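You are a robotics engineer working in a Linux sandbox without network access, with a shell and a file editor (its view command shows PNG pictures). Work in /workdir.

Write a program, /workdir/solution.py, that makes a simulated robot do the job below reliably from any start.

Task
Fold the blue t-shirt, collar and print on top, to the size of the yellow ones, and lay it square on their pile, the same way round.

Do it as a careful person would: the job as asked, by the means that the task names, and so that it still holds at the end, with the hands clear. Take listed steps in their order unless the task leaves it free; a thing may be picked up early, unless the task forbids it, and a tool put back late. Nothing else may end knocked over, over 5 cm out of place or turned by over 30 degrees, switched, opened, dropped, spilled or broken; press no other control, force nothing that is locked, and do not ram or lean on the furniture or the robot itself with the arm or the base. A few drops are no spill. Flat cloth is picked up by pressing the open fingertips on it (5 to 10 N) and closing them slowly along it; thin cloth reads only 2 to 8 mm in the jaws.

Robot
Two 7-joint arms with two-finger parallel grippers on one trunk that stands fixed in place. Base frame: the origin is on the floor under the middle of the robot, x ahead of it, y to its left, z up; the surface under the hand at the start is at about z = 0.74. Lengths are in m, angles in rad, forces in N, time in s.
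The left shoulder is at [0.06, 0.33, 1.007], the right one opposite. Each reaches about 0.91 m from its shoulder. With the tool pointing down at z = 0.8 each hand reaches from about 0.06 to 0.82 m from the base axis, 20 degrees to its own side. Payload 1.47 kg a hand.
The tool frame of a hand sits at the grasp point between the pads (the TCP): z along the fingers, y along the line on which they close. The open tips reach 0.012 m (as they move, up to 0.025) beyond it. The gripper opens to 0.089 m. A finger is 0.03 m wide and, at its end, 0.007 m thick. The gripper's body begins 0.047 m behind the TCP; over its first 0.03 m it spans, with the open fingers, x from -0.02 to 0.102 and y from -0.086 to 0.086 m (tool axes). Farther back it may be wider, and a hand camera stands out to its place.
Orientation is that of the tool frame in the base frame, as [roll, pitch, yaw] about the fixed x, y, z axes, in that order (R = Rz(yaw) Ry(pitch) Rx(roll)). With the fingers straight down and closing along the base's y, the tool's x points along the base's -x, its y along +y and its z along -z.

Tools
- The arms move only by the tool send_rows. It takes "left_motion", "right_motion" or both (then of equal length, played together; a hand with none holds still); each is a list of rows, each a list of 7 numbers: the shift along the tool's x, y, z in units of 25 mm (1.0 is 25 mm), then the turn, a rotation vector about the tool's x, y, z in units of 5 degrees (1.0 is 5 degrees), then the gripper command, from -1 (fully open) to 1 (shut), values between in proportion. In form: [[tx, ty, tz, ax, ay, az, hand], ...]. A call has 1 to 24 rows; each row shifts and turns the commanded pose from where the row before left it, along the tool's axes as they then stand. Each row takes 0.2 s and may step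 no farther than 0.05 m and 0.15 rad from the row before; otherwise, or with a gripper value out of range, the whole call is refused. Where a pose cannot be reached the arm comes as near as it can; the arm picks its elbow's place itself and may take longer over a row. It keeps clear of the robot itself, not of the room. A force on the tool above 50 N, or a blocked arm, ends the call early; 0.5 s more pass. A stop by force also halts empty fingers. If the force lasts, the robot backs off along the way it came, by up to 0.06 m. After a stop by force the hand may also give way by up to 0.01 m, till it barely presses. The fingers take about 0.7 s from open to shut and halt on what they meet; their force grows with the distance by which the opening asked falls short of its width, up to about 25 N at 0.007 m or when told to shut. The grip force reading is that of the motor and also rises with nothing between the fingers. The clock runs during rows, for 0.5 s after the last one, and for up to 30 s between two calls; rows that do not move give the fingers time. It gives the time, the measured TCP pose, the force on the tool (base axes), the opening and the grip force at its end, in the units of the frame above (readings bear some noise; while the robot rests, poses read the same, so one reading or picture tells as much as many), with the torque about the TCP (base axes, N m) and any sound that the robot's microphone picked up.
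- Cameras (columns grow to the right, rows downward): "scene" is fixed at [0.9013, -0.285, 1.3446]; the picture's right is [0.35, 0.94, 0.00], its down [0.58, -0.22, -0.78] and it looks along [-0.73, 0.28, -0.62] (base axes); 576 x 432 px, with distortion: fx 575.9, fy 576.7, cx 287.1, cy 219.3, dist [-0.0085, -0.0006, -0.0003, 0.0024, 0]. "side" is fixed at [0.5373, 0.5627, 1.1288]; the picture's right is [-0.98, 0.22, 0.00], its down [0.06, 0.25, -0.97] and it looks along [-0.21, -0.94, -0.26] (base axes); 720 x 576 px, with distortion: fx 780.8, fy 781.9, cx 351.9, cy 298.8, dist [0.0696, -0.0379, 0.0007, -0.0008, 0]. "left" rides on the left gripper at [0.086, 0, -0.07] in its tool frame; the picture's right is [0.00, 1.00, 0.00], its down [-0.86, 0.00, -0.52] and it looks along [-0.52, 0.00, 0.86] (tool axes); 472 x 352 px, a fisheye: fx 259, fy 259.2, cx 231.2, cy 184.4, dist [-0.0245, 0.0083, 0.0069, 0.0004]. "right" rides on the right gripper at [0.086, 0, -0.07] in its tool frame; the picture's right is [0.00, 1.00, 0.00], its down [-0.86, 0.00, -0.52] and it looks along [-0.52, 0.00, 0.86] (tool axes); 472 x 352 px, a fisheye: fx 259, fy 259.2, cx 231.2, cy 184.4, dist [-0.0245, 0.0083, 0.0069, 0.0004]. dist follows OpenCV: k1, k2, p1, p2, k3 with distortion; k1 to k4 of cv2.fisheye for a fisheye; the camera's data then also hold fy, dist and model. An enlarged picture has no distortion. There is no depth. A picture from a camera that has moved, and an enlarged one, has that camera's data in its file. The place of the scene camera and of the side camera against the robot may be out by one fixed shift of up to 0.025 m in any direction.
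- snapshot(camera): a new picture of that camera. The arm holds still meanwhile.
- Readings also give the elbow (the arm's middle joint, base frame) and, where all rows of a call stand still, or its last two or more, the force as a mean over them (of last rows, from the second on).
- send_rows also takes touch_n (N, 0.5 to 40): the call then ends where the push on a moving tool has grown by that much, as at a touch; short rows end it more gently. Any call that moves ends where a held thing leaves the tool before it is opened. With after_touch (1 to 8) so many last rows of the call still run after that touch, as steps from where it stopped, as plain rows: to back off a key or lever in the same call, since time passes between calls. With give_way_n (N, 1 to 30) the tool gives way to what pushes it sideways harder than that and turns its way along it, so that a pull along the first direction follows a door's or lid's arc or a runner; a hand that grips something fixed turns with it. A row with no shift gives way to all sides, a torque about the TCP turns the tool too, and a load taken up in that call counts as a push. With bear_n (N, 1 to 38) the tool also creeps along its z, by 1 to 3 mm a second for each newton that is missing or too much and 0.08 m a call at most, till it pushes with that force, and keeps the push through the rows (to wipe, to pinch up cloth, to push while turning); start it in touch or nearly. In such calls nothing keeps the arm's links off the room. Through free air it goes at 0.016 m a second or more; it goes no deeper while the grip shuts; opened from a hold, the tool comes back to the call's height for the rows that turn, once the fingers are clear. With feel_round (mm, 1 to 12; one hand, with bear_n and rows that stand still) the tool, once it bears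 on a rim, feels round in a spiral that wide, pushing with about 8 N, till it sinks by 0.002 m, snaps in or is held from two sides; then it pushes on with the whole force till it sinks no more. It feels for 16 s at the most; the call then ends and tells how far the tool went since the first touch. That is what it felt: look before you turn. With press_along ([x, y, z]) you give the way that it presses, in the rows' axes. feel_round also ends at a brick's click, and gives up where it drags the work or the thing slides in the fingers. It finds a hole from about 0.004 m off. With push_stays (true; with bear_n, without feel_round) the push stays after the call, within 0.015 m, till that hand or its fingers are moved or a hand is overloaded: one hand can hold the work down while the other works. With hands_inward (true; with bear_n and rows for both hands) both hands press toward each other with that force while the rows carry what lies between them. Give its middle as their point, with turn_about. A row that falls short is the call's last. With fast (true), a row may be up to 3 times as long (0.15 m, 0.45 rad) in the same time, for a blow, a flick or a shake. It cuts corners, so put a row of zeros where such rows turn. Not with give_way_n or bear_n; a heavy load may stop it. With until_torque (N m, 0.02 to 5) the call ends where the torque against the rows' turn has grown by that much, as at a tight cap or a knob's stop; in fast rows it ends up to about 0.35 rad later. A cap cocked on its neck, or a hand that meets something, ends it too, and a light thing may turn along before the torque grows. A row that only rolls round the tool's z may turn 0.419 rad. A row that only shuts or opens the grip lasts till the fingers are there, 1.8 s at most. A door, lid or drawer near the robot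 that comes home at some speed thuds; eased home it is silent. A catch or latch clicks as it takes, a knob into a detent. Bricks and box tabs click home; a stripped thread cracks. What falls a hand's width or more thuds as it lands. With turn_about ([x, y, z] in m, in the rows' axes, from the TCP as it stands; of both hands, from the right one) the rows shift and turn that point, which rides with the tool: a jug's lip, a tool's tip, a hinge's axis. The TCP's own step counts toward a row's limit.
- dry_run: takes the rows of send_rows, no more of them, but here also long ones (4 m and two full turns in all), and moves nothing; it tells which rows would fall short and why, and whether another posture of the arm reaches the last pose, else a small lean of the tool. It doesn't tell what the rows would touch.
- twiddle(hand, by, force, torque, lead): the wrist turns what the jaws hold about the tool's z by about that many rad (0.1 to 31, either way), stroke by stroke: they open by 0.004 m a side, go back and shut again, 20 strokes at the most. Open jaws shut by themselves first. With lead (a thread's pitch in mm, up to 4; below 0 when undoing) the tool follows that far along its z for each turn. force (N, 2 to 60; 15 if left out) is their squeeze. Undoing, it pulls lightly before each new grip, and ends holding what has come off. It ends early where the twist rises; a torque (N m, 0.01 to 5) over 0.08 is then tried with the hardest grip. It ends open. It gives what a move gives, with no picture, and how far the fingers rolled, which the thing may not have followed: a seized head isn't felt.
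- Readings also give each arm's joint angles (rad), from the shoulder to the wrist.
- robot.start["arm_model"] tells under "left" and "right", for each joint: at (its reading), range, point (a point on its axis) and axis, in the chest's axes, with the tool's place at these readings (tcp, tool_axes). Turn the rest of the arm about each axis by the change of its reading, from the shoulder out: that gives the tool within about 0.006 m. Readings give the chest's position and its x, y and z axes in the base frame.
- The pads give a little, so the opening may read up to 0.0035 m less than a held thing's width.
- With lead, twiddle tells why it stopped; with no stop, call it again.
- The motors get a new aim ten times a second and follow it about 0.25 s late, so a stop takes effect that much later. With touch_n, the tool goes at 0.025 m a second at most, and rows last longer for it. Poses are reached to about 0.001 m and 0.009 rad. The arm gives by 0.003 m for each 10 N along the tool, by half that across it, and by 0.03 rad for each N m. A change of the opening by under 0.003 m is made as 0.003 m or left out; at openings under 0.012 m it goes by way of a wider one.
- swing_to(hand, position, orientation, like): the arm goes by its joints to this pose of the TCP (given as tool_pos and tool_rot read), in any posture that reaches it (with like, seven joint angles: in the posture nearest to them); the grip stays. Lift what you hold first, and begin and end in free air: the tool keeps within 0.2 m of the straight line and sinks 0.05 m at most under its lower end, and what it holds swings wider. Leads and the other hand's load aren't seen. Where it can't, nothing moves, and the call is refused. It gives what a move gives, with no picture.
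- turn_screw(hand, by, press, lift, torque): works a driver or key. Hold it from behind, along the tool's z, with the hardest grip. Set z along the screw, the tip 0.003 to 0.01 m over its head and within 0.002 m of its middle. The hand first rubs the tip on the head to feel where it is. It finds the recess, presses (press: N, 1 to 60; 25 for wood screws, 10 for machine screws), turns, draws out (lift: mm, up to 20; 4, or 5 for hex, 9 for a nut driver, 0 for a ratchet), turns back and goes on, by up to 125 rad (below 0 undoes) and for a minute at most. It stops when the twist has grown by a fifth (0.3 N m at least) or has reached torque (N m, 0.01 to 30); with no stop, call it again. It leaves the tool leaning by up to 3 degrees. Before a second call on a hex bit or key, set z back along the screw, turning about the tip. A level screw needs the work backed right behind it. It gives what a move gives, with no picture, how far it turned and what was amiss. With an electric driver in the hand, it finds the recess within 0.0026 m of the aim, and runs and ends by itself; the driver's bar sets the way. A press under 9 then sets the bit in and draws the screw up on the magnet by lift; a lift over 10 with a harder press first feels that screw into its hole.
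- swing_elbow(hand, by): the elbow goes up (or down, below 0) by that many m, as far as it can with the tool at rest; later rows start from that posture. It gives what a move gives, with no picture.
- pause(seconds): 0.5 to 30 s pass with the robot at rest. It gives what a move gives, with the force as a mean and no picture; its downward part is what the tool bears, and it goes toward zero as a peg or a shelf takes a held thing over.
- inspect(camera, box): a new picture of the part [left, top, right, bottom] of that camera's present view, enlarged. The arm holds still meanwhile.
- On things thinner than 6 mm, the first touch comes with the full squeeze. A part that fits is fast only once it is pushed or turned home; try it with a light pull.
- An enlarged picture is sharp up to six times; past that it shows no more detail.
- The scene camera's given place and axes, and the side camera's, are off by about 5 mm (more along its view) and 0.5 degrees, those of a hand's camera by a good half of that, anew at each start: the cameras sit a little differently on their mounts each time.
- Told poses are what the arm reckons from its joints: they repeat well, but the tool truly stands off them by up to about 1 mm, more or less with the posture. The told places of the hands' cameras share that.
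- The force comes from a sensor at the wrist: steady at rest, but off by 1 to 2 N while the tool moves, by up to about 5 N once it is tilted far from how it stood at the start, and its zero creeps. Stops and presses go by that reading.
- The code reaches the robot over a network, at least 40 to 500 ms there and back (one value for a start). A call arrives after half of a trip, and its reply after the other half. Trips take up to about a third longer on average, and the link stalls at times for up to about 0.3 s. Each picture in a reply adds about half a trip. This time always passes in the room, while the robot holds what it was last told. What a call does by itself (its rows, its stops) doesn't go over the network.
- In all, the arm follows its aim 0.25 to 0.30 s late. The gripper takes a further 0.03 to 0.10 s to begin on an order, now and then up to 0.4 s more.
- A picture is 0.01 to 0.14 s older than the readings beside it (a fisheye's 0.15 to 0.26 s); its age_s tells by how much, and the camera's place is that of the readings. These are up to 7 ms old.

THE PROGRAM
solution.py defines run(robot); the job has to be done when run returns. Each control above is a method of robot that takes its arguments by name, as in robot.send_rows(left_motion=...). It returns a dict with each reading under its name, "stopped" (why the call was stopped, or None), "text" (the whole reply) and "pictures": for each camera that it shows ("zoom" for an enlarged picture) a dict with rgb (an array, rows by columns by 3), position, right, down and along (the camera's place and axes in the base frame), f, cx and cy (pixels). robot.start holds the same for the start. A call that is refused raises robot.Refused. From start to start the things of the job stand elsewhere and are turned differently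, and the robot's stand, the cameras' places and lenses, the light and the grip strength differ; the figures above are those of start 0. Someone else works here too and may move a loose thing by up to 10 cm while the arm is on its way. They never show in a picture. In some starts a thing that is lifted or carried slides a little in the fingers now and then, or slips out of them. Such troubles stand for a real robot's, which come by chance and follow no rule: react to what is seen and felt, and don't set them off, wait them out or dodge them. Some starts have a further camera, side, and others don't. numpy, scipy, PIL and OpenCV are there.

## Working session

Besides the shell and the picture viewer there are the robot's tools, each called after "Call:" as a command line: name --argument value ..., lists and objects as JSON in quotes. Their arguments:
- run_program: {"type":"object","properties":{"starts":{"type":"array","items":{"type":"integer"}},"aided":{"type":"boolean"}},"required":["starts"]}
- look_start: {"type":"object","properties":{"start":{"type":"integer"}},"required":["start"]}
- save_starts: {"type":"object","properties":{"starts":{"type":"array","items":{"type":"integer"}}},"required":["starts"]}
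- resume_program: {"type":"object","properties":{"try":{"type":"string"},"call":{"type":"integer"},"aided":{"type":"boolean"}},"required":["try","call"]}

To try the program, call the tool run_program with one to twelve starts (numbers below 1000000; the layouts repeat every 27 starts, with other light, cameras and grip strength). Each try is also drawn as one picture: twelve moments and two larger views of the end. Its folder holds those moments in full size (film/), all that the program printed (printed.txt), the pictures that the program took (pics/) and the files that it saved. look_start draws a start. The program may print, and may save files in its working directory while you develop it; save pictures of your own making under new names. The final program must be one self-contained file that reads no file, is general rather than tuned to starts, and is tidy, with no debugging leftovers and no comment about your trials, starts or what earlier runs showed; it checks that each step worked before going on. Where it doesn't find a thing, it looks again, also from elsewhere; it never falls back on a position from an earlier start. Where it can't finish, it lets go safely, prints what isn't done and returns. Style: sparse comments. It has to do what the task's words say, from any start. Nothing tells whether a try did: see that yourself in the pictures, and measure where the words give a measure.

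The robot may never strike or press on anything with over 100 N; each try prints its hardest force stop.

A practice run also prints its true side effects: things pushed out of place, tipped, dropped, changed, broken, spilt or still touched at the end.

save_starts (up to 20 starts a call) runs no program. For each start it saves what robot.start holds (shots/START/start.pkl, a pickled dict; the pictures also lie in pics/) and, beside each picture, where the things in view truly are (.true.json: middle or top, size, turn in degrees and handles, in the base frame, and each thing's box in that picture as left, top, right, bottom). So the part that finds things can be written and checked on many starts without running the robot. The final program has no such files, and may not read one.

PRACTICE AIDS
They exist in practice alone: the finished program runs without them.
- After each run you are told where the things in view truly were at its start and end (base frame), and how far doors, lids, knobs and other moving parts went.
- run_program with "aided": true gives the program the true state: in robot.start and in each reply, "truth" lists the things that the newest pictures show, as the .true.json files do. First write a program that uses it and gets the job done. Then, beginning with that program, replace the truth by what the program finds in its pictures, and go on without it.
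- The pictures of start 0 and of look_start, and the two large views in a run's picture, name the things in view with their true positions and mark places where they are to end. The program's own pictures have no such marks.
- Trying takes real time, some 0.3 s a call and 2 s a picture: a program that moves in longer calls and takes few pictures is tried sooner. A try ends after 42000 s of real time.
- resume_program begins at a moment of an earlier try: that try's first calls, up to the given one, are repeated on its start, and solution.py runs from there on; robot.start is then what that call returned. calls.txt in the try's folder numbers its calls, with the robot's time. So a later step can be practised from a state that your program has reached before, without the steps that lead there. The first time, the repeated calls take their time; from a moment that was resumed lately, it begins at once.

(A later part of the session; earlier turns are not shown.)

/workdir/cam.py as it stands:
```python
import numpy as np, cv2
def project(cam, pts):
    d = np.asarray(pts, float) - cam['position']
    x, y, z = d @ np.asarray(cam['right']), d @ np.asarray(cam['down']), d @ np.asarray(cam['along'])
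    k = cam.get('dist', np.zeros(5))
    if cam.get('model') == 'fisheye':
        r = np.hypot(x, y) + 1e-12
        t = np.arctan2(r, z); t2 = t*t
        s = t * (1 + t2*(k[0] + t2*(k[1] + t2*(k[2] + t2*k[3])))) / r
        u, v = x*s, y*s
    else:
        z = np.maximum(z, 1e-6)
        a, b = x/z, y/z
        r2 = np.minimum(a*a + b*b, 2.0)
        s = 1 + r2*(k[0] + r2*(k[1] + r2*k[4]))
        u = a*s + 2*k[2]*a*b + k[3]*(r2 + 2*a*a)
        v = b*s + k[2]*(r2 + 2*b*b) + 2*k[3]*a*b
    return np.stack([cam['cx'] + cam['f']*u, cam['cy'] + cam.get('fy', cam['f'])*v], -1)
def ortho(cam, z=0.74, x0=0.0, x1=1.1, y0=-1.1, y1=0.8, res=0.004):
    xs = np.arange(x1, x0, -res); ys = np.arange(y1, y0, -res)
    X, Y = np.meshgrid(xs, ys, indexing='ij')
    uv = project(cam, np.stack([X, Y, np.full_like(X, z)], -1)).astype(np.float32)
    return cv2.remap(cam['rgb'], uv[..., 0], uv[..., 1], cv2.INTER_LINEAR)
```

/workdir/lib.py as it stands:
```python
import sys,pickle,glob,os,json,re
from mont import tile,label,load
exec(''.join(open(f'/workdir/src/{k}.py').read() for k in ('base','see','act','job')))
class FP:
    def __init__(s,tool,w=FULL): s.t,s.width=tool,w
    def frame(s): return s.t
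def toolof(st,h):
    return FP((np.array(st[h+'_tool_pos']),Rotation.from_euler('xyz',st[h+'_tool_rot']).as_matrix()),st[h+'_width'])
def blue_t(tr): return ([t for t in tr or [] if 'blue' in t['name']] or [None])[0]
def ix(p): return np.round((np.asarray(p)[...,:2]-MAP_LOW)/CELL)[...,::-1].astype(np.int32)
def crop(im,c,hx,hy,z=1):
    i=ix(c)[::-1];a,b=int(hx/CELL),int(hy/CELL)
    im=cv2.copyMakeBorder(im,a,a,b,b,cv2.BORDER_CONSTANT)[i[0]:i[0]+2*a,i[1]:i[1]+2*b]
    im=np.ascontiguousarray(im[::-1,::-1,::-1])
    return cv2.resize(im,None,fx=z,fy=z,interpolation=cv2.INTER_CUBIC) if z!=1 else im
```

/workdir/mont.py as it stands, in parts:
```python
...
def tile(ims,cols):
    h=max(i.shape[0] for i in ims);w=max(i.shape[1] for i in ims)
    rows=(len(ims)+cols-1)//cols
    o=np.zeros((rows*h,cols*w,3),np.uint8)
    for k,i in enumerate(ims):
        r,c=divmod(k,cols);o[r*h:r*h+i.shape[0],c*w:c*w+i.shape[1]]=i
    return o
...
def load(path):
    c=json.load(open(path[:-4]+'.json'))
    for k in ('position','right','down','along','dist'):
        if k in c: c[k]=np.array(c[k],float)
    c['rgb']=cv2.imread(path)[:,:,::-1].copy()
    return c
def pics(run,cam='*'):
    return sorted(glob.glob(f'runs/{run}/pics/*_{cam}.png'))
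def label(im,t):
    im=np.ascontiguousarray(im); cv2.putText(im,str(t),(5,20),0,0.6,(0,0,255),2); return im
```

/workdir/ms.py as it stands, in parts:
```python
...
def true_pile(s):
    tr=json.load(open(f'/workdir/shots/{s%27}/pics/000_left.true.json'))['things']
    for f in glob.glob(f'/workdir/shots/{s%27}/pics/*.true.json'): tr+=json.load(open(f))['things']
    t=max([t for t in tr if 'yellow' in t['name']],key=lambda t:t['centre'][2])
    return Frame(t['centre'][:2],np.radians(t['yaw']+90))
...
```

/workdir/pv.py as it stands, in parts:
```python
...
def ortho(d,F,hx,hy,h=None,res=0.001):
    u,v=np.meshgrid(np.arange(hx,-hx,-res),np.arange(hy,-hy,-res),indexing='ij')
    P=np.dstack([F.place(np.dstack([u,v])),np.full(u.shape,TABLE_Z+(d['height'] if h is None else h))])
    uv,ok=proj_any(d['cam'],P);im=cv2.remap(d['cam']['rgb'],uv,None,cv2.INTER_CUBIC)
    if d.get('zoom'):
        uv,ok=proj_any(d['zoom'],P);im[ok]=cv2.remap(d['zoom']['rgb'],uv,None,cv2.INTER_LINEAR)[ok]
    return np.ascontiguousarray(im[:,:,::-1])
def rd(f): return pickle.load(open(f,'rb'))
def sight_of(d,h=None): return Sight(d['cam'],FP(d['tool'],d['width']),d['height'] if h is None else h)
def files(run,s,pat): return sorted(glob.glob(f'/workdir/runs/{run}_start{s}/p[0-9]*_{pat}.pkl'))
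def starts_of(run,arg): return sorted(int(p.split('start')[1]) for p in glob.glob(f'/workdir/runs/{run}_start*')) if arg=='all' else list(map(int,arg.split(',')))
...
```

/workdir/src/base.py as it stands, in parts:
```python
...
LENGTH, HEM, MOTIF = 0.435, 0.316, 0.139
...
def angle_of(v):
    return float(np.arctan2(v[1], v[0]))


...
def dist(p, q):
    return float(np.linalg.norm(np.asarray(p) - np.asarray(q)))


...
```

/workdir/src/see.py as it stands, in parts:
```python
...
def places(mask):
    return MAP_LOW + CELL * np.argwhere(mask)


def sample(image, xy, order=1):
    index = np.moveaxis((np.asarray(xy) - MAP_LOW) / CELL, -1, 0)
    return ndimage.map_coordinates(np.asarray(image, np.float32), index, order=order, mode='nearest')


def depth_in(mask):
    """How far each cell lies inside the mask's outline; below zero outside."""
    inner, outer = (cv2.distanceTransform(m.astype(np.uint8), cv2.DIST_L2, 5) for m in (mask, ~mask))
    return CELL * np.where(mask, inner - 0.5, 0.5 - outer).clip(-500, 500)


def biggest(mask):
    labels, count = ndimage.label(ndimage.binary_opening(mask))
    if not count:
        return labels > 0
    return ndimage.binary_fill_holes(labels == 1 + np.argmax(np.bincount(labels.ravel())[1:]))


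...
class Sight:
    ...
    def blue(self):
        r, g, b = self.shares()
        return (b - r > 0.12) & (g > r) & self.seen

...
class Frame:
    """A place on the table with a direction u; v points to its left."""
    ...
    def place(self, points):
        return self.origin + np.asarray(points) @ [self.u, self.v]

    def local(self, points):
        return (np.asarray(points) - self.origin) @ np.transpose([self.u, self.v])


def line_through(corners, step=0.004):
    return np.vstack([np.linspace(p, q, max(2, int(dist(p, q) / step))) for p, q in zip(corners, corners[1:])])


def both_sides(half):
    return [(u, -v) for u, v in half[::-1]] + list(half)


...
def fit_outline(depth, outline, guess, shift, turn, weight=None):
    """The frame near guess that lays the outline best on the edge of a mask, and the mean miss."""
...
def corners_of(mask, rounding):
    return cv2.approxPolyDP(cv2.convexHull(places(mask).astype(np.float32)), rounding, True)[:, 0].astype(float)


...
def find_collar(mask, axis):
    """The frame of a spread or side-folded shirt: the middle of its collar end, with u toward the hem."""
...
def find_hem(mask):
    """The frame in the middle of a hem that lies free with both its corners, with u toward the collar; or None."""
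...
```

View /workdir/v/a.png

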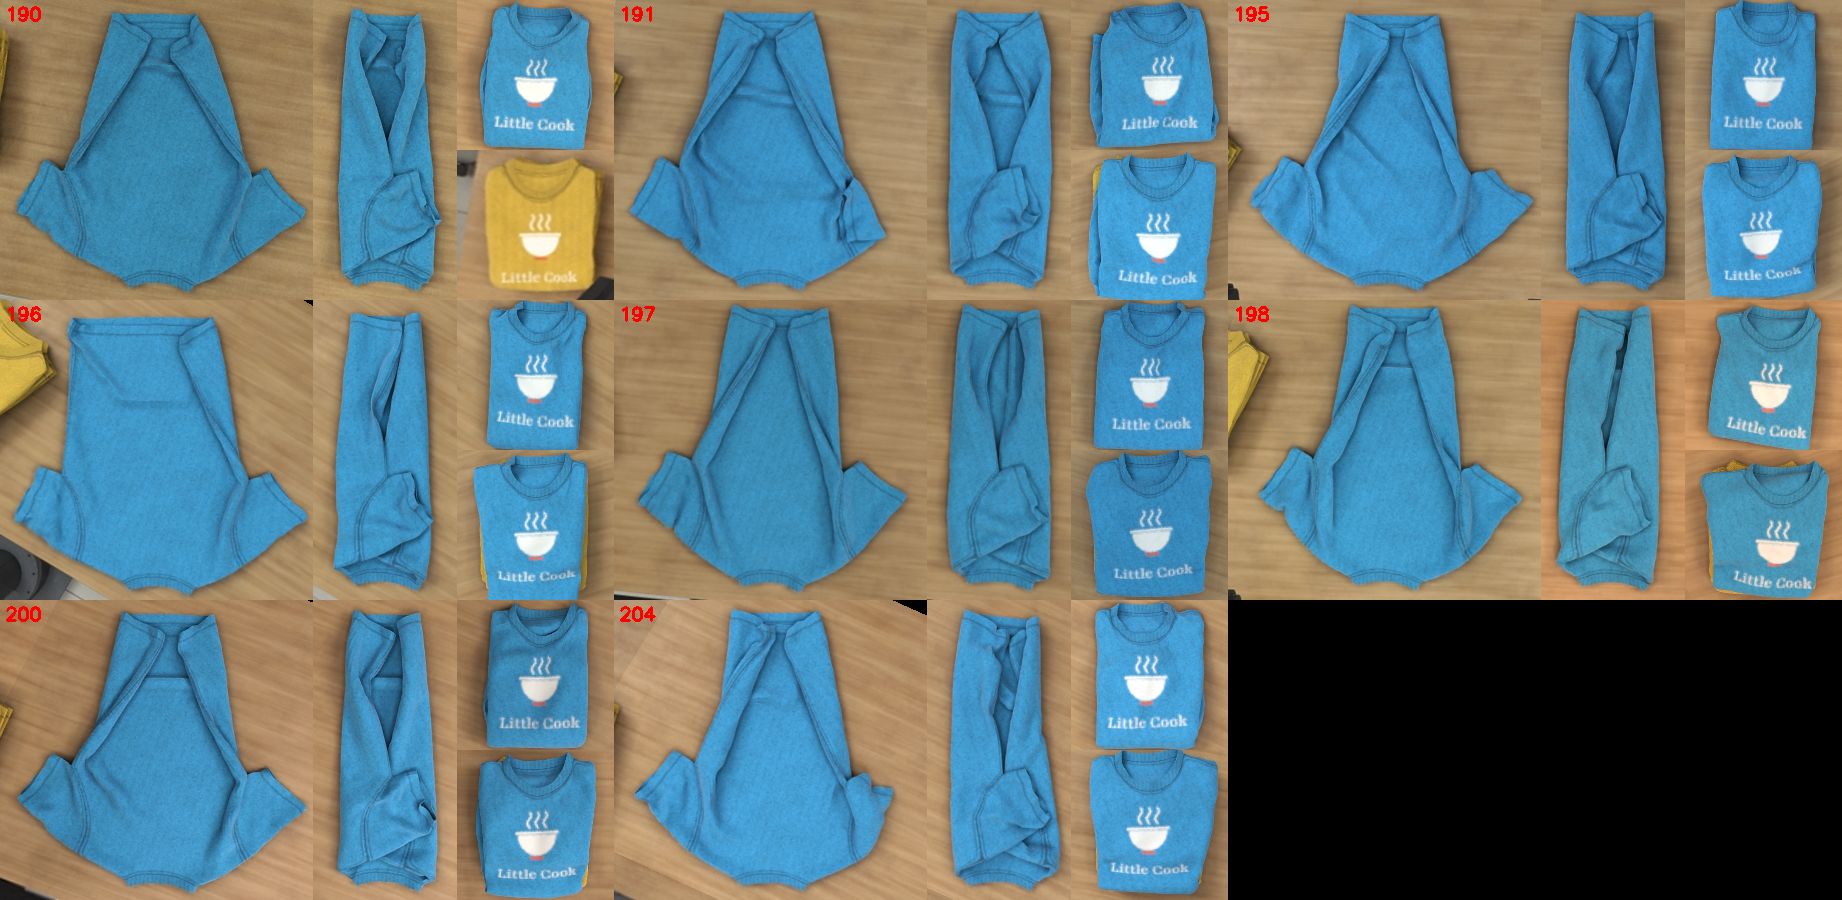

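```bash
cd /workdir; ls runs/025_start197/film runs/025_start197/pics | tail -70 | tr '\n' ' '; cat mont.py | head -40; cat ms.py
```

```text
000_scene.json 000_scene.png 000_side.json 000_side.png 006_right.json 006_right.png 013_left.json 013_left.png 016_left.json 016_left.png 020_left.json 020_left.png 027_right.json 027_right.png 028_zoom.json 028_zoom.png 032_left.json 032_left.png 033_right.json 033_right.png 046_right.json 046_right.png 047_zoom.json 047_zoom.png 051_left.json 051_left.png 052_right.json 052_right.png 076_right.json 076_right.png 077_zoom.json 077_zoom.png 081_right.json 081_right.png 089_right.json 089_right.png 093_right.json 093_right.png 094_zoom.json 094_zoom.png 097_right.json 097_right.png 106_right.json 106_right.png 107_zoom.json 107_zoom.png 111_left.json 111_left.png 112_right.json 112_right.png 123_left.json 123_left.png 126_left.json 126_left.png 127_zoom.json 127_zoom.png 131_left.json 131_left.png 132_right.json 132_right.png 138_left.json 138_left.png 145_left.json 145_left.png 146_zoom.json 146_zoom.png 149_scene.json 149_scene.png 150_side.json 150_side.png import pickle,sys,json,numpy as np,cv2
def tile(ims,cols):
    h=max(i.shape[0] for i in ims);w=max(i.shape[1] for i in ims)
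    rows=(len(ims)+cols-1)//cols
    o=np.zeros((rows*h,cols*w,3),np.uint8)
    for k,i in enumerate(ims):
        r,c=divmod(k,cols);o[r*h:r*h+i.shape[0],c*w:c*w+i.shape[1]]=i
    return o
import glob,os
from cam import *
def load(path):
    c=json.load(open(path[:-4]+'.json'))
    for k in ('position','right','down','along','dist'):
        if k in c: c[k]=np.array(c[k],float)
    c['rgb']=cv2.imread(path)[:,:,::-1].copy()
    return c
def pics(run,cam='*'):
    return sorted(glob.glob(f'runs/{run}/pics/*_{cam}.png'))
def label(im,t):
    im=np.ascontiguousarray(im); cv2.putText(im,str(t),(5,20),0,0.6,(0,0,255),2); return im
# ms.py RUN [starts]: width profiles of strip, parcel and final state (final in the true pile's frame)
from pv import *
def true_pile(s):
    tr=json.load(open(f'/workdir/shots/{s%27}/pics/000_left.true.json'))['things']
    for f in glob.glob(f'/workdir/shots/{s%27}/pics/*.true.json'): tr+=json.load(open(f))['things']
    t=max([t for t in tr if 'yellow' in t['name']],key=lambda t:t['centre'][2])
    return Frame(t['centre'][:2],np.radians(t['yaw']+90))
def prof(L,us):
    o=[]
    for u in us:
        p=L[abs(L[:,0]-u)<0.006,1]
        o.append('%4d/%-4d'%(1000*p.max()+1,1000*p.min()-1) if len(p) else '   -     ')
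    return ' '.join(o)
def wid(L,us):
    return ' '.join('%3d'%(1000*np.ptp(L[abs(L[:,0]-u)<0.006,1])+2) if (abs(L[:,0]-u)<0.006).any() else '  -' for u in us)
if __name__=='__main__':
  run=sys.argv[1]
  for s in starts_of(run,sys.argv[2] if len(sys.argv)>2 else 'all'):
    out='%6d(%2d)'%(s,s%27)
    f=files(run,s,'fold_sides_blue')
    if f:
        S=sight_of(rd(f[-1]),0.008);m=biggest(S.blue());F,miss=find_collar(m,0.1);L=F.local(places(m))
        out+=' strip '+wid(L,[0.035,0.1,0.16,0.22,0.3,0.41])
    f=files(run,s,'stack_blue')
    if f:
        S=sight_of(rd(f[0]),0.016);P=Parcel(S,biggest(S.blue()));L=P.local(P.points)
        out+=' | parcel %3dx%3d f%.2f '%(*(1000*P.size),P.fill)+wid(L,[0.07,0,-0.09])
    f=files(run,s,'stack_blue')[1:]
    if f:
        S=sight_of(rd(f[-1]),0.05);P=Parcel(S,biggest(S.blue()));T=true_pile(s);L=T.local(P.points)
        out+=' | final %3dx%3d f%.2f a%3d '%(*(1000*P.size),P.fill,np.degrees(wrap(P.angle-T.angle)))+wid(P.local(P.points),[0.07,0,-0.09])
        out+=' out far%3d near%3d left%3d right%3d'%tuple(1000*np.array([L[:,0].max()-.1135,-L[:,0].min()-.1135,L[:,1].max()-.0935,-L[:,1].min()-.0935]))
    print(out)
```

View /workdir/runs/025_start197/film.png

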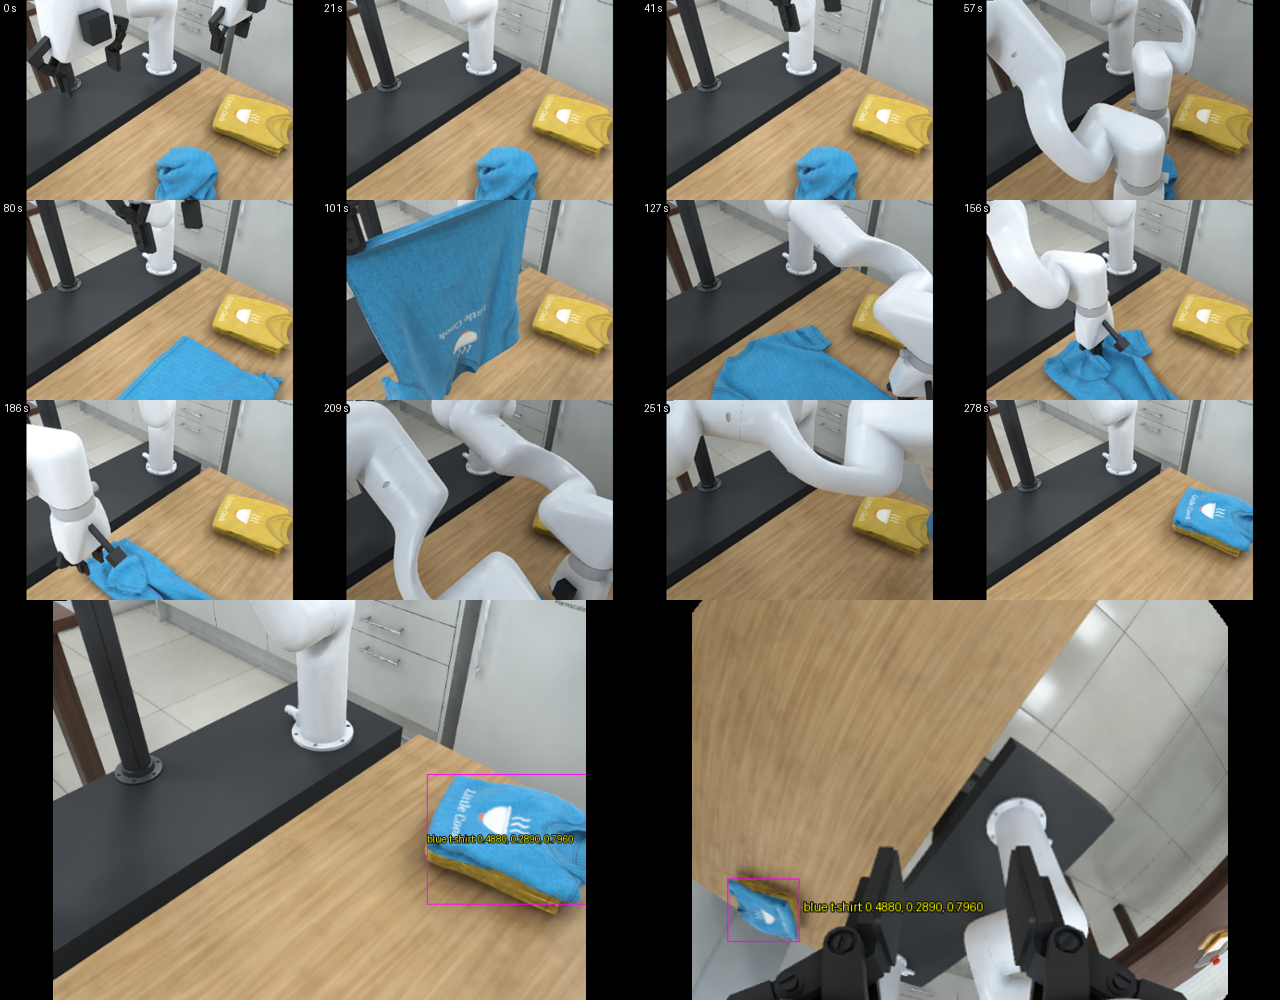

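```bash
cd /workdir; python3 ms.py 023; python3 ms.py 025 190,191,195,196,197,198,200,204; python3 - <<'E'
from pv import *
from ms import true_pile
import cam as C
ims=[]
for s in (191,195,196,197,200,204):
    for k in ('side','scene'):
        f=pics(f'025_start{s}',k)
        if len(f)<2: continue
        c=load(f[-1]);T=true_pile(s);d=np.array([*T.origin,0.78])-c['position']
        x,y,z=(d@c[q] for q in ('right','down','along'));u,v=c['cx']+c['f']*x/z,c['cy']+c['f']*y/z;r=c['f']*0.17/z
        M=np.array([[200/r,0,200-u*200/r],[0,200/r,140-v*200/r]])
        ims.append(label(cv2.warpAffine(c['rgb'][:,:,::-1],M,(400,280),flags=cv2.INTER_CUBIC),s))
cv2.imwrite('v/a.png',tile(ims,4))
E
```

```text
   171( 9) strip 134 152 143 134 152 114 | parcel 224x178 f0.89 152 173 173 | final 224x187 f0.90 a  0 185 182 172 out far -6 near  2 left  4 right -5
   172(10) strip 142 151 152 150 142 122 | parcel 216x174 f0.89 156 172 166 | final 231x182 f0.90 a  3 174 182 168 out far  6 near  0 left  1 right -7
   173(11) strip 155 154 153 153 145 129 | parcel 224x168 f0.90 153 166 165 | final 215x182 f0.91 a  2 178 180 164 out far -7 near -4 left -3 right -3
   174(12) strip 149 160 161 160 152 138 | parcel 220x179 f0.88 163 174 172 | final 234x188 f0.90 a -1 183 185 176 out far  0 near  5 left  3 right  0
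   175(13) strip 131 149 150 157 157 148 | parcel 227x173 f0.87 146 166 165 | final 221x176 f0.89 a -3 164 170 166 out far-14 near  6 left  2 right-11
   176(14) strip 130 153 142 137 133 138 | parcel 229x185 f0.83 142 184 156 | final 221x194 f0.85 a  5 174 193 154 out far -9 near  5 left  3 right  3
   177(15)
   178(16) strip 149 159 158 158 153 131 | parcel 242x181 f0.89 160 177 176 | final 235x203 f0.88 a  3 201 192 170 out far  4 near  7 left 16 right -1
   179(17) strip 139 152 150 149 147 131 | parcel 228x175 f0.88 151 170 163 | final 225x180 f0.87 a  2 166 177 163 out far  1 near -3 left -1 right -7
   180(18) strip 152 157 150 148 140 123 | parcel 237x176 f0.87 153 168 166 | final 233x184 f0.89 a  0 182 183 164 out far  3 near  0 left -1 right -3
   183(21) strip 154 154 150 146 132 136 | parcel 215x179 f0.90 163 177 165 | final 216x188 f0.87 a  0 174 187 167 out far -2 near -9 left -6 right  5
   188(26) strip 151 160 163 165 164 154 | parcel 221x187 f0.90 165 183 182 | final 223x198 f0.90 a  3 193 197 182 out far -7 near -1 left  6 right  9
   190( 1) strip 146 159 151 142 135 116 | parcel 228x177 f0.87 153 173 161
   191( 2) strip 150 153 155 155 152 144 | parcel 224x203 f0.87 180 193 194 | final 244x195 f0.89 a -5 186 194 184 out far  2 near  9 left  5 right 10
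   195( 6) strip 161 166 163 159 149 119 | parcel 238x167 f0.93 159 165 163 | final 226x192 f0.89 a  0 189 183 169 out far -1 near  0 left  5 right -1
   196( 7) strip 150 150 148 145 134 113 | parcel 238x153 f0.91 151 148 145 | final 241x182 f0.85 a  3 180 165 148 out far  1 near 12 left  6 right-13
   197( 8) strip 156 163 160 155 145 130 | parcel 237x176 f0.92 163 171 175 | final 232x203 f0.87 a  3 201 189 175 out far  6 near -1 left  8 right  4
   198( 9) strip 228 360 294 244 204 123 | parcel 224x163 f0.90 160 160 160 | final 214x201 f0.81 a  2 200 179 157 out far-12 near  0 left  5 right  6
   200(11) strip 156 151 149 145 134 115 | parcel 229x165 f0.90 155 159 159 | final 229x190 f0.87 a -1 184 184 156 out far  0 near  0 left  1 right  0
   204(15) strip 165 168 159 151 140 125 | parcel 232x173 f0.93 172 171 163 | final 234x204 f0.85 a -1 202 194 164 out far 11 near -5 left  2 right 13Traceback (most recent call last):
  File "<stdin>", line 7, in <module>
NameError: name 'pics' is not defined
```

View /workdir/v/a.png

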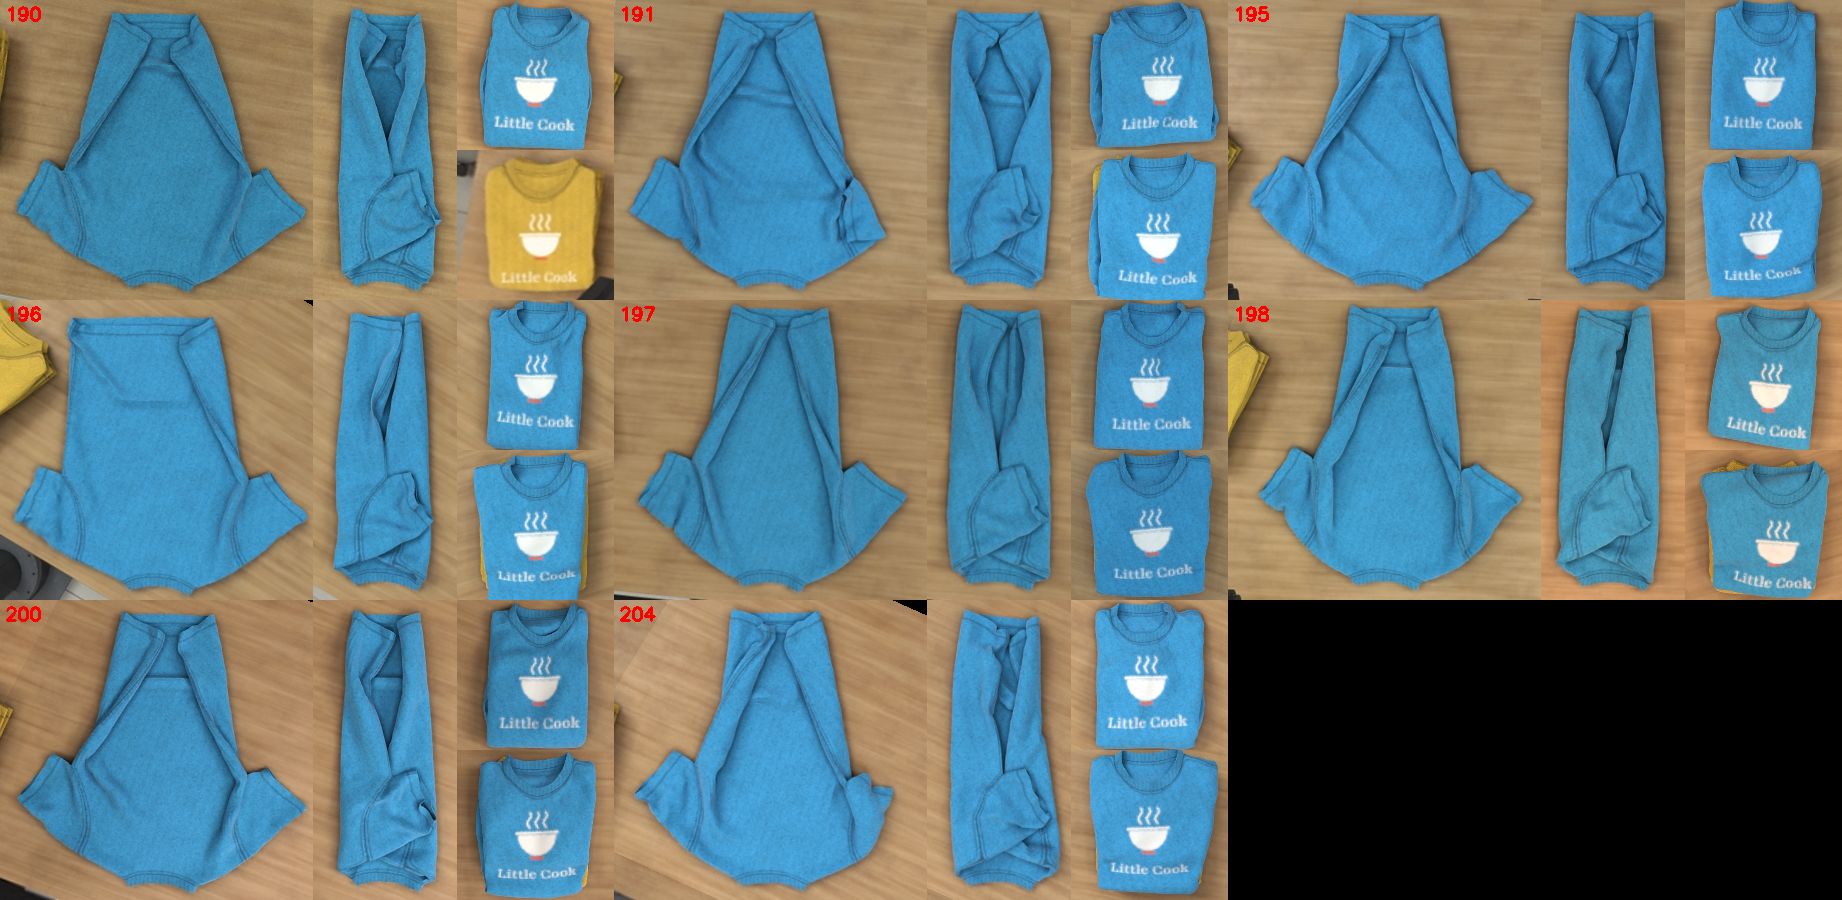

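```bash
cd /workdir; cat > t16.py <<'E'
# sleeve reach after the hem lay, by shake
from pv import *
R={0:[],1:[]}
for run in sys.argv[1:]:
  for s in starts_of(run,'all'):
    log=open(f'runs/{run}_start{s}/log.txt').read();Vv=eval(log.split('\n')[0][4:])
    f=files(run,s,'fold_sides_blue')
    if not f or 'ATTEMPT 1' in log.partition('FOUND blue %d '%int(os.path.basename(f[0])[1:3]))[0]: continue
    ang=np.radians(float([l for l in log.split('\n') if l.startswith('ROOM')][1].split()[-1]))
    m=biggest(sight_of(rd(f[0])).blue());F,miss=find_collar(m,ang);L=F.local(places(m));L=L[L[:,0]<0.25]
    R[Vv.get('shake',0)].append('%s/%d%s: %d %d'%(run,s,'s' if Vv.get('s1in',1)<0.02 else '',1000*L[:,1].max(),-1000*L[:,1].min()))
for k in R: print(k,' | '.join(R[k]))
E
python3 t16.py 017 019 021 023 025; python3 - <<'E'
from pv import *
from mont import pics
from ms import true_pile
ims=[]
for s in (191,195,196,197,200,204):
    for k in ('side','scene'):
        f=pics(f'025_start{s}',k)
        if len(f)<2: continue
        c=load(f[-1]);T=true_pile(s);d=np.array([*T.origin,0.78])-c['position']
        x,y,z=(d@c[q] for q in ('right','down','along'));u,v=c['cx']+c['f']*x/z,c['cy']+c['f']*y/z;r=c['f']*0.17/z
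        M=np.array([[200/r,0,200-u*200/r],[0,200/r,140-v*200/r]])
        ims.append(label(cv2.warpAffine(c['rgb'][:,:,::-1],M,(400,280),flags=cv2.INTER_CUBIC),s))
cv2.imwrite('v/a.png',tile(ims,4))
E
```

```text
Traceback (most recent call last):
  File "/workdir/t16.py", line 11, in <module>
    R[Vv.get('shake',0)].append('%s/%d%s: %d %d'%(run,s,'s' if Vv.get('s1in',1)<0.02 else '',1000*L[:,1].max(),-1000*L[:,1].min()))
    ~^^^^^^^^^^^^^^^^^^^
KeyError: 'none'
```

View /workdir/v/a.png

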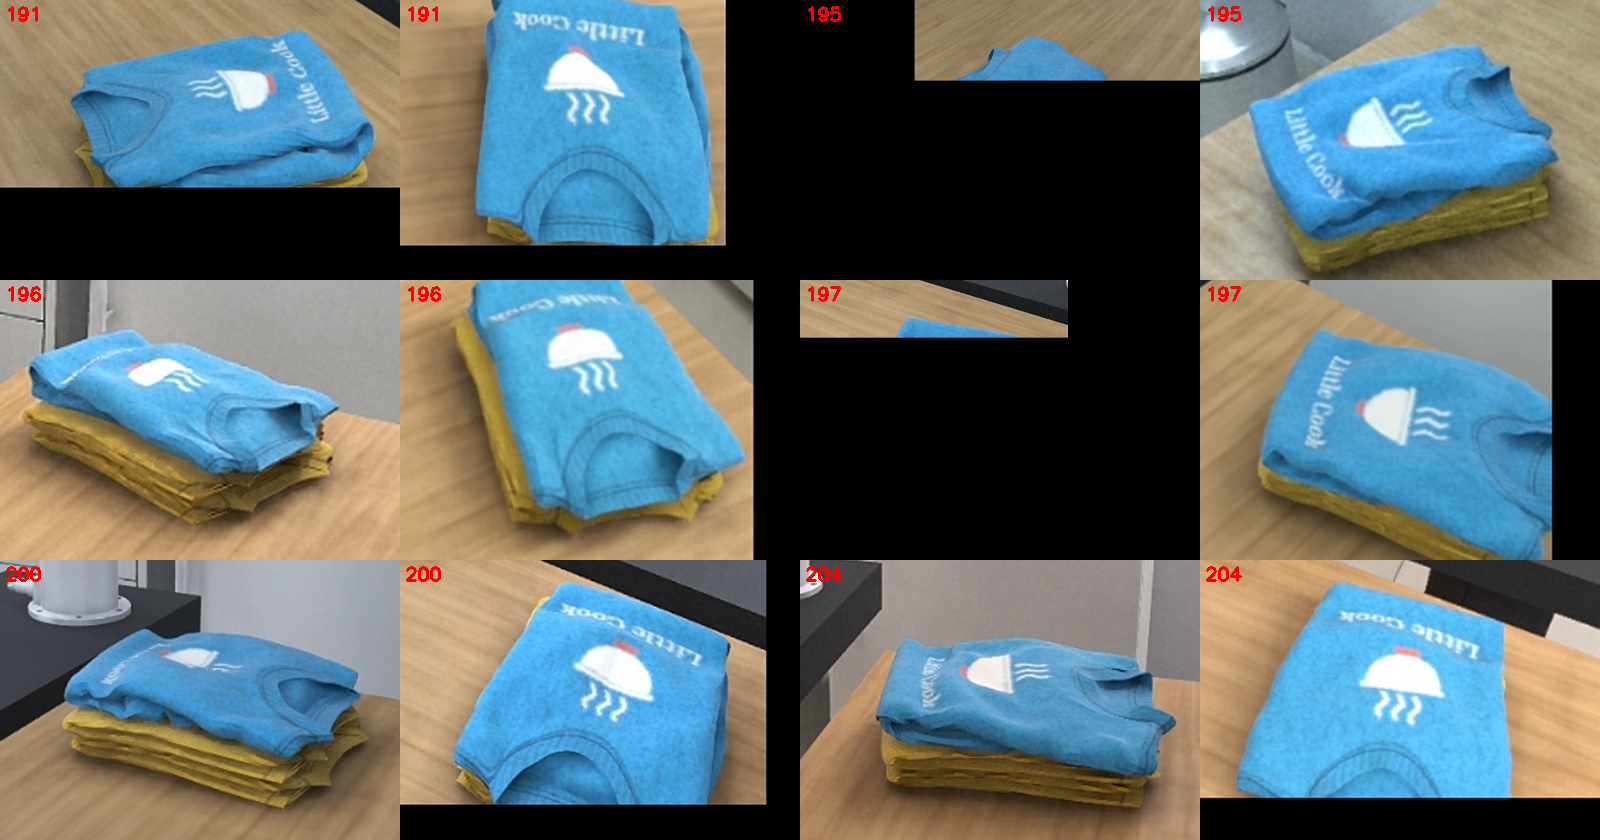

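```bash
cd /workdir; sed -i "s/R\[Vv.get('shake',0)\]/R[int(Vv.get('shake',0)==1)]/" t16.py; python3 t16.py 017 019 021 023 025; sed -n 278,288p runs/025_start195/log.txt | cut -c1-200;  grep -n -B6 -A2 "hardest" runs/019_start138/log.txt | head -12 | cut -c1-260; grep "PINCH fold_in\|PINCH lay_by_one" runs/025_start195/log.txt | cut -c1-200
```

```text
0 017/108: 226 222 | 017/110: 228 224 | 017/112: 225 217 | 017/115: 233 220 | 017/117: 212 225 | 017/119: 214 235 | 017/120: 220 233 | 017/123: 216 218 | 017/125: 227 225 | 017/128: 205 224 | 017/129: 206 224 | 017/134: 206 220 | 019/136: 220 222 | 019/138: 222 227 | 019/140: 205 234 | 019/141: 218 221 | 019/142: 231 209 | 019/143: 221 226 | 019/145: 216 209 | 019/148: 226 223 | 019/151: 208 227 | 019/154: 218 223 | 019/160: 221 188 | 019/161: 220 231 | 021/162: 211 230 | 021/163: 219 226 | 021/164: 227 226 | 021/167: 237 202 | 021/168: 216 217 | 021/169: 227 224 | 021/181: 201 215 | 021/182: 219 232 | 021/187: 215 167 | 023/171s: 223 217 | 023/174s: 219 219 | 023/180s: 217 232 | 025/189: 213 214 | 025/190: 225 232 | 025/191: 223 180 | 025/194: 215 236 | 025/195: 219 225 | 025/204: 221 187
1 023/172s: 222 218 | 023/173: 224 233 | 023/175s: 221 184 | 023/176: 223 186 | 023/178s: 231 230 | 023/179: 223 222 | 023/183s: 222 224 | 023/188: 227 224 | 025/196: 235 229 | 025/197: 216 208 | 025/198: 204 209 | 025/200: 229 226
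259 fold_sides pause[0] t=573.8 real=1 L 0.301 0.470 1.175 w0.0353 F1 q-0.5,-0.6,0.3 | R 0.425 -0.080 1.183 w0.0884 F1 q0.4,-0.3,0.7 
261 fold_sides send_[6] t=576.8 real=2 L 0.300 0.470 1.175 w0.0353 F1 q-0.5,-0.6,0.3 | R 0.426 -0.141 1.184 w0.0884 F1 q0.4,-0.4,0.5 
262 fold_sides pause[0] t=578.0 real=1 L 0.300 0.470 1.175 w0.0353 F0 q-0.5,-0.6,0.3 | R 0.426 -0.141 1.185 w0.0884 F1 q0.4,-0.4,0.5 
FOUND blue 42 [ 0.482 -0.142] {'name': 'blue t-shirt', 'centre': [0.462, -0.138, 0.75], 'corners': [[0.278, -0.082, 0.75], [0.291, -0.238, 0.756], [0.699, -0.164, 0.75], [0.69, -0.055, 0.753]], 'top_z
265 fold_in_half send_[14] t=582.9 real=3 L 0.288 0.010 0.945 w0.0441 F0 q-0.4,-1.0,1.5 | R 0.294 -0.326 0.944 w0.0451 F0 q0.0,-0.8,1.0 
266 fold_in_half send_[4] t=584.5 real=1 L 0.286 -0.091 0.850 w0.0441 F1 q-0.7,-0.9,1.5 | R 0.293 -0.226 0.850 w0.0451 F0 q0.2,-0.6,1.1 
269 fold_in_half send_[3] t=587.1 real=11 L 0.286 -0.090 0.777 w0.0443 F1 q-0.8,-1.0,1.4 | R 0.293 -0.226 0.778 w0.0451 F0 q0.4,-0.3,0.9 
270 fold_in_half send_[6] t=588.9 real=22 L 0.287 -0.094 0.770 w0.0229 F3 q-0.8,-1.0,1.4 | R 0.294 -0.224 0.769 w0.0332 F2 q0.4,-0.2,0.9 ['stops so far: 1, the hardest at 50 N', 'stopped in row 5 (rig
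271 fold_in_half send_[7] t=591.2 real=17 L 0.287 -0.093 0.890 w0.0447 F0 q-0.6,-0.9,1.6 | R 0.294 -0.224 0.888 w0.0456 F1 q0.2,-0.7,1.2 ['stops so far: 1, the hardest at 50 N']
PINCH fold_in_half False {'l': ([0.287, -0.096], 257, [0.03, -0.24], 0.0447), 'r': ([0.293, -0.22], -243, [-0.03, 0.24], 0.0456)} gap 0.057
272 fold_sides send_[14] t=595.4 real=3 L 0.301 0.468 1.174 w0.0447 F0 q-0.6,-0.6,0.8 | R 0.425 -0.142 1.184 w0.0884 F1 q0.4,-0.4,0.5 ['stops so far: 1, the hardest at 50 N']
72- 78 fold_sides send_[8] t=171.8 real=2 L 0.300 0.470 1.175 w0.0352 F1 q-0.5,-0.6,0.4 | R 0.428 -0.144 1.184 w0.0885 F0 q0.3,-0.4,0.5 
73- 79 fold_sides pause[0] t=173.0 real=1 L 0.300 0.471 1.175 w0.0352 F1 q-0.5,-0.6,0.4 | R 0.428 -0.144 1.184 w0.0885 F0 q0.3,-0.4,0.5 
74-FOUND blue 14 [ 0.484 -0.203] {'name': 'blue t-shirt', 'centre': [0.472, -0.208, 0.749], 'corners': [[0.259, -0.177, 0.742], [0.27, -0.282, 0.742], [0.707, -0.252, 0.748], [0.69, -0.113, 0.742]], 'top_z': 0.778, 'own_corners': [[0.668, -0.182, 0.749], [0.66
75- 82 fold_in_half send_[16] t=177.9 real=3 L 0.281 -0.063 0.945 w0.0445 F0 q-0.5,-0.9,1.6 | R 0.288 -0.386 0.945 w0.0452 F0 q-0.1,-0.8,0.8 
76- 83 fold_in_half send_[4] t=179.4 real=1 L 0.283 -0.162 0.850 w0.0445 F0 q-0.8,-1.0,1.6 | R 0.290 -0.285 0.849 w0.0452 F0 q0.1,-0.7,1.0 
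77- 86 fold_in_half send_[3] t=181.6 real=9 L 0.283 -0.162 0.778 w0.0445 F1 q-0.9,-1.0,1.6 | R 0.290 -0.285 0.778 w0.0452 F0 q0.2,-0.4,0.8 
78: 87 fold_in_half send_[6] t=183.5 real=32 L 0.284 -0.165 0.769 w0.0227 F2 q-0.9,-1.0,1.5 | R 0.292 -0.282 0.770 w0.0225 F2 q0.2,-0.3,0.8 ['stops so far: 1, the hardest at 50 N', 'stopped in row 5 (right hand): the force on the tool passed its limit at 50 N 
79-PINCH fold_in_half True {'l': ([0.283, -0.167], 255, [0.02, -0.24], 0.0227), 'r': ([0.289, -0.279], -245, [-0.02, 0.24], 0.0225)} gap 0.045
80: 88 fold_in_half send_[19] t=188.2 real=119 L 0.662 -0.132 0.790 w0.0040 F0 q-2.2,-1.4,1.6 | R 0.670 -0.257 0.791 w0.0047 F1 q0.1,0.7,1.0 ['stops so far: 1, the hardest at 50 N']
81: 89 fold_in_half send_[7] t=191.2 real=45 L 0.690 -0.127 0.909 w0.0447 F0 q-2.2,-1.2,1.6 | R 0.700 -0.254 0.909 w0.0447 F0 q0.1,0.7,1.1 ['stops so far: 1, the hardest at 50 N']
82: 90 measure_pile send_[21] t=196.3 real=4 L 0.298 0.673 1.171 w0.0447 F1 q-1.8,-0.2,0.2 | R 0.495 0.122 1.183 w0.0865 F0 q0.8,0.5,0.9 ['stops so far: 1, the hardest at 50 N']
83: 91 measure_pile swing[0] t=199.0 real=2 L 0.298 0.673 1.171 w0.0447 F1 q-1.0,-0.1,0.4 | R 0.496 0.122 1.184 w0.0865 F0 q0.8,0.5,0.9 ['stops so far: 1, the hardest at 50 N']
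PINCH fold_in_half True {'l': ([0.291, -0.075], 253, [0.01, -0.24], 0.0044), 'r': ([0.293, -0.194], -247, [-0.01, 0.24], 0.004)} gap 0.048
PINCH lay_by_one_end True {'r': ([0.472, 0.023], -166, [0.0, 0.0], 0.004)} gap 0.309
PINCH lay_by_one_end True {'r': ([0.405, -0.345], -177, [0.0, 0.0], 0.0036)} gap 0.406
PINCH fold_in_half False {'l': ([0.287, -0.096], 257, [0.03, -0.24], 0.0447), 'r': ([0.293, -0.22], -243, [-0.03, 0.24], 0.0456)} gap 0.057
PINCH fold_in_half True {'l': ([0.286, -0.096], 256, [0.03, -0.24], 0.0044), 'r': ([0.3, -0.218], -244, [-0.03, 0.24], 0.0044)} gap 0.051
```

```bash
cd /workdir; cat > t17.py <<'E'
from pv import *
for s,k in ((190,49),(191,37),(193,18),(191,43),(198,53),(189,36)):
    f=glob.glob(f'runs/025_start{s}/p{k}_*')[0];d=rd(f);S=sight_of(d);m=biggest(S.blue())
    depth,corners=depth_in(m),corners_of(m,0.008)
    outline = line_through(both_sides([(0.0, HEM / 2 - 0.003), (0.12, HEM / 2)]))
    print(s,k,'hem',find_hem(m) is not None,corners.round(3).tolist())
    for p in corners:
        for q in corners:
            guess = Frame((p + q) / 2, angle_of(p - q) - np.pi / 2)
            if abs(dist(p, q) - HEM) < 0.06 and sample(depth, guess.place([[0.05, 0]]))[0] > 0:
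                F,c=fit_outline(depth, outline, guess, 0.015, 0.1)
                if c<0.006: print('   ',p.round(3),q.round(3),'%.3f cost %.4f max %.3f'%(dist(p,q),c,np.abs(sample(depth,F.place(outline))).max()))
    print('   truth',np.round(blue_t(d['truth'])['own_corners'],3).tolist())
E
python3 t17.py; python3 - <<'E'
from pv import *
ims=[]
for s,k in ((190,49),(191,37),(193,18),(190,29),(190,32),(193,42),(193,45),(193,48)):
    f=glob.glob(f'runs/025_start{s}/p{k}_*')[0];d=rd(f);p=places(biggest(sight_of(d).blue()))
    ims.append(label(ortho(d,Frame((p.min(0)+p.max(0))/2,0),0.22,0.28,res=0.0014),'%d %d'%(s,k)))
cv2.imwrite('v/a.png',tile(ims,4))
E
```

```text
190 49 hem False [[0.748, 0.14], [0.456, 0.05], [0.44, -0.004], [0.452, -0.254], [0.734, -0.302], [0.75, -0.166]]
    [0.748 0.14 ] [0.456 0.05 ] 0.306 cost 0.0049 max 0.041
    [0.748 0.14 ] [ 0.44  -0.004] 0.340 cost 0.0049 max 0.041
    [0.456 0.05 ] [ 0.452 -0.254] 0.304 cost 0.0032 max 0.026
    [0.456 0.05 ] [ 0.75  -0.166] 0.365 cost 0.0059 max 0.124
    [ 0.44  -0.004] [ 0.75  -0.166] 0.350 cost 0.0054 max 0.142
    [ 0.452 -0.254] [ 0.734 -0.302] 0.286 cost 0.0044 max 0.037
    [ 0.452 -0.254] [ 0.75  -0.166] 0.311 cost 0.0028 max 0.028
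    [ 0.75  -0.166] [0.748 0.14 ] 0.306 cost 0.0040 max 0.061
    [ 0.75  -0.166] [0.456 0.05 ] 0.365 cost 0.0056 max 0.123
    [ 0.75  -0.166] [ 0.44  -0.004] 0.350 cost 0.0057 max 0.142
   truth [[0.457, -0.257, 0.748], [0.467, 0.053, 0.742], [0.711, 0.11, 0.767], [0.724, -0.291, 0.753]]
191 37 hem False [[0.69, 0.182], [0.388, 0.1], [0.364, -0.042], [0.372, -0.212], [0.66, -0.3], [0.678, -0.17]]
    [0.69  0.182] [0.388 0.1  ] 0.313 cost 0.0054 max 0.055
    [0.388 0.1  ] [ 0.372 -0.212] 0.312 cost 0.0032 max 0.014
    [ 0.364 -0.042] [ 0.678 -0.17 ] 0.339 cost 0.0052 max 0.128
    [ 0.372 -0.212] [ 0.678 -0.17 ] 0.309 cost 0.0023 max 0.030
    [ 0.678 -0.17 ] [0.69  0.182] 0.352 cost 0.0037 max 0.042
    [ 0.678 -0.17 ] [ 0.364 -0.042] 0.339 cost 0.0052 max 0.107
   truth [[0.388, 0.103, 0.742], [0.372, -0.219, 0.749], [0.648, -0.295, 0.757], [0.68, 0.181, 0.752]]
193 18 hem False [[0.638, -0.438], [0.664, -0.32], [0.64, -0.002], [0.34, -0.096], [0.324, -0.174], [0.334, -0.368]]
    [ 0.664 -0.32 ] [ 0.64  -0.002] 0.319 cost 0.0040 max 0.055
    [ 0.664 -0.32 ] [ 0.324 -0.174] 0.370 cost 0.0060 max 0.126
    [ 0.64  -0.002] [ 0.34  -0.096] 0.314 cost 0.0043 max 0.029
    [ 0.64  -0.002] [ 0.324 -0.174] 0.360 cost 0.0053 max 0.042
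    [ 0.34  -0.096] [ 0.334 -0.368] 0.272 cost 0.0035 max 0.029
    [ 0.324 -0.174] [ 0.664 -0.32 ] 0.370 cost 0.0058 max 0.145
    [ 0.334 -0.368] [ 0.638 -0.438] 0.312 cost 0.0045 max 0.049
    [ 0.334 -0.368] [ 0.664 -0.32 ] 0.333 cost 0.0046 max 0.039
   truth [[0.343, -0.373, 0.746], [0.372, -0.088, 0.741], [0.621, -0.014, 0.751], [0.631, -0.436, 0.75]]
191 43 hem True [[0.66, 0.166], [0.352, 0.084], [0.354, -0.124], [0.37, -0.23], [0.658, -0.308], [0.674, -0.178], [0.674, 0.132]]
    [0.66  0.166] [0.352 0.084] 0.319 cost 0.0049 max 0.024
    [0.352 0.084] [ 0.37 -0.23] 0.315 cost 0.0017 max 0.008
    [ 0.354 -0.124] [ 0.658 -0.308] 0.355 cost 0.0053 max 0.048
    [ 0.354 -0.124] [ 0.674 -0.178] 0.325 cost 0.0049 max 0.060
    [ 0.37 -0.23] [ 0.658 -0.308] 0.298 cost 0.0046 max 0.035
    [ 0.37 -0.23] [ 0.674 -0.178] 0.308 cost 0.0019 max 0.027
    [ 0.674 -0.178] [0.66  0.166] 0.344 cost 0.0033 max 0.066
    [ 0.674 -0.178] [ 0.354 -0.124] 0.325 cost 0.0048 max 0.101
    [ 0.674 -0.178] [0.674 0.132] 0.310 cost 0.0032 max 0.031
    [0.674 0.132] [0.352 0.084] 0.326 cost 0.0026 max 0.027
   truth [[0.35, 0.084, 0.748], [0.374, -0.237, 0.745], [0.646, -0.303, 0.751], [0.655, 0.143, 0.763]]
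198 53 hem True [[0.76, -0.282], [0.752, 0.086], [0.64, 0.106], [0.44, 0.026], [0.428, -0.096], [0.456, -0.264]]
    [ 0.76  -0.282] [0.752 0.086] 0.368 cost 0.0035 max 0.037
    [0.752 0.086] [0.44  0.026] 0.318 cost 0.0038 max 0.050
    [0.752 0.086] [ 0.428 -0.096] 0.372 cost 0.0057 max 0.087
    [0.64  0.106] [ 0.428 -0.096] 0.293 cost 0.0056 max 0.051
    [0.44  0.026] [ 0.456 -0.264] 0.290 cost 0.0038 max 0.020
    [ 0.428 -0.096] [0.752 0.086] 0.372 cost 0.0058 max 0.096
    [ 0.456 -0.264] [ 0.76  -0.282] 0.305 cost 0.0041 max 0.038
   truth [[0.475, -0.236, 0.741], [0.438, 0.019, 0.748], [0.648, 0.101, 0.744], [0.739, -0.277, 0.751]]
189 36 hem True [[0.692, -0.37], [0.702, -0.228], [0.688, -0.014], [0.578, -0.014], [0.318, -0.09], [0.348, -0.246], [0.392, -0.38]]
    [ 0.692 -0.37 ] [ 0.688 -0.014] 0.356 cost 0.0032 max 0.021
    [ 0.692 -0.37 ] [ 0.578 -0.014] 0.374 cost 0.0054 max 0.066
    [ 0.702 -0.228] [ 0.348 -0.246] 0.354 cost 0.0050 max 0.118
    [ 0.578 -0.014] [ 0.692 -0.37 ] 0.374 cost 0.0053 max 0.092
    [ 0.578 -0.014] [ 0.318 -0.09 ] 0.271 cost 0.0037 max 0.059
    [ 0.578 -0.014] [ 0.348 -0.246] 0.327 cost 0.0056 max 0.082
    [ 0.318 -0.09 ] [ 0.392 -0.38 ] 0.299 cost 0.0033 max 0.018
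    [ 0.348 -0.246] [ 0.692 -0.37 ] 0.366 cost 0.0052 max 0.066
    [ 0.348 -0.246] [ 0.702 -0.228] 0.354 cost 0.0051 max 0.099
    [ 0.348 -0.246] [ 0.578 -0.014] 0.327 cost 0.0056 max 0.111
    [ 0.392 -0.38 ] [ 0.692 -0.37 ] 0.300 cost 0.0045 max 0.049
    [ 0.392 -0.38 ] [ 0.702 -0.228] 0.345 cost 0.0051 max 0.055
   truth [[0.317, -0.091, 0.752], [0.402, -0.372, 0.741], [0.677, -0.365, 0.752], [0.589, -0.038, 0.757]]
```

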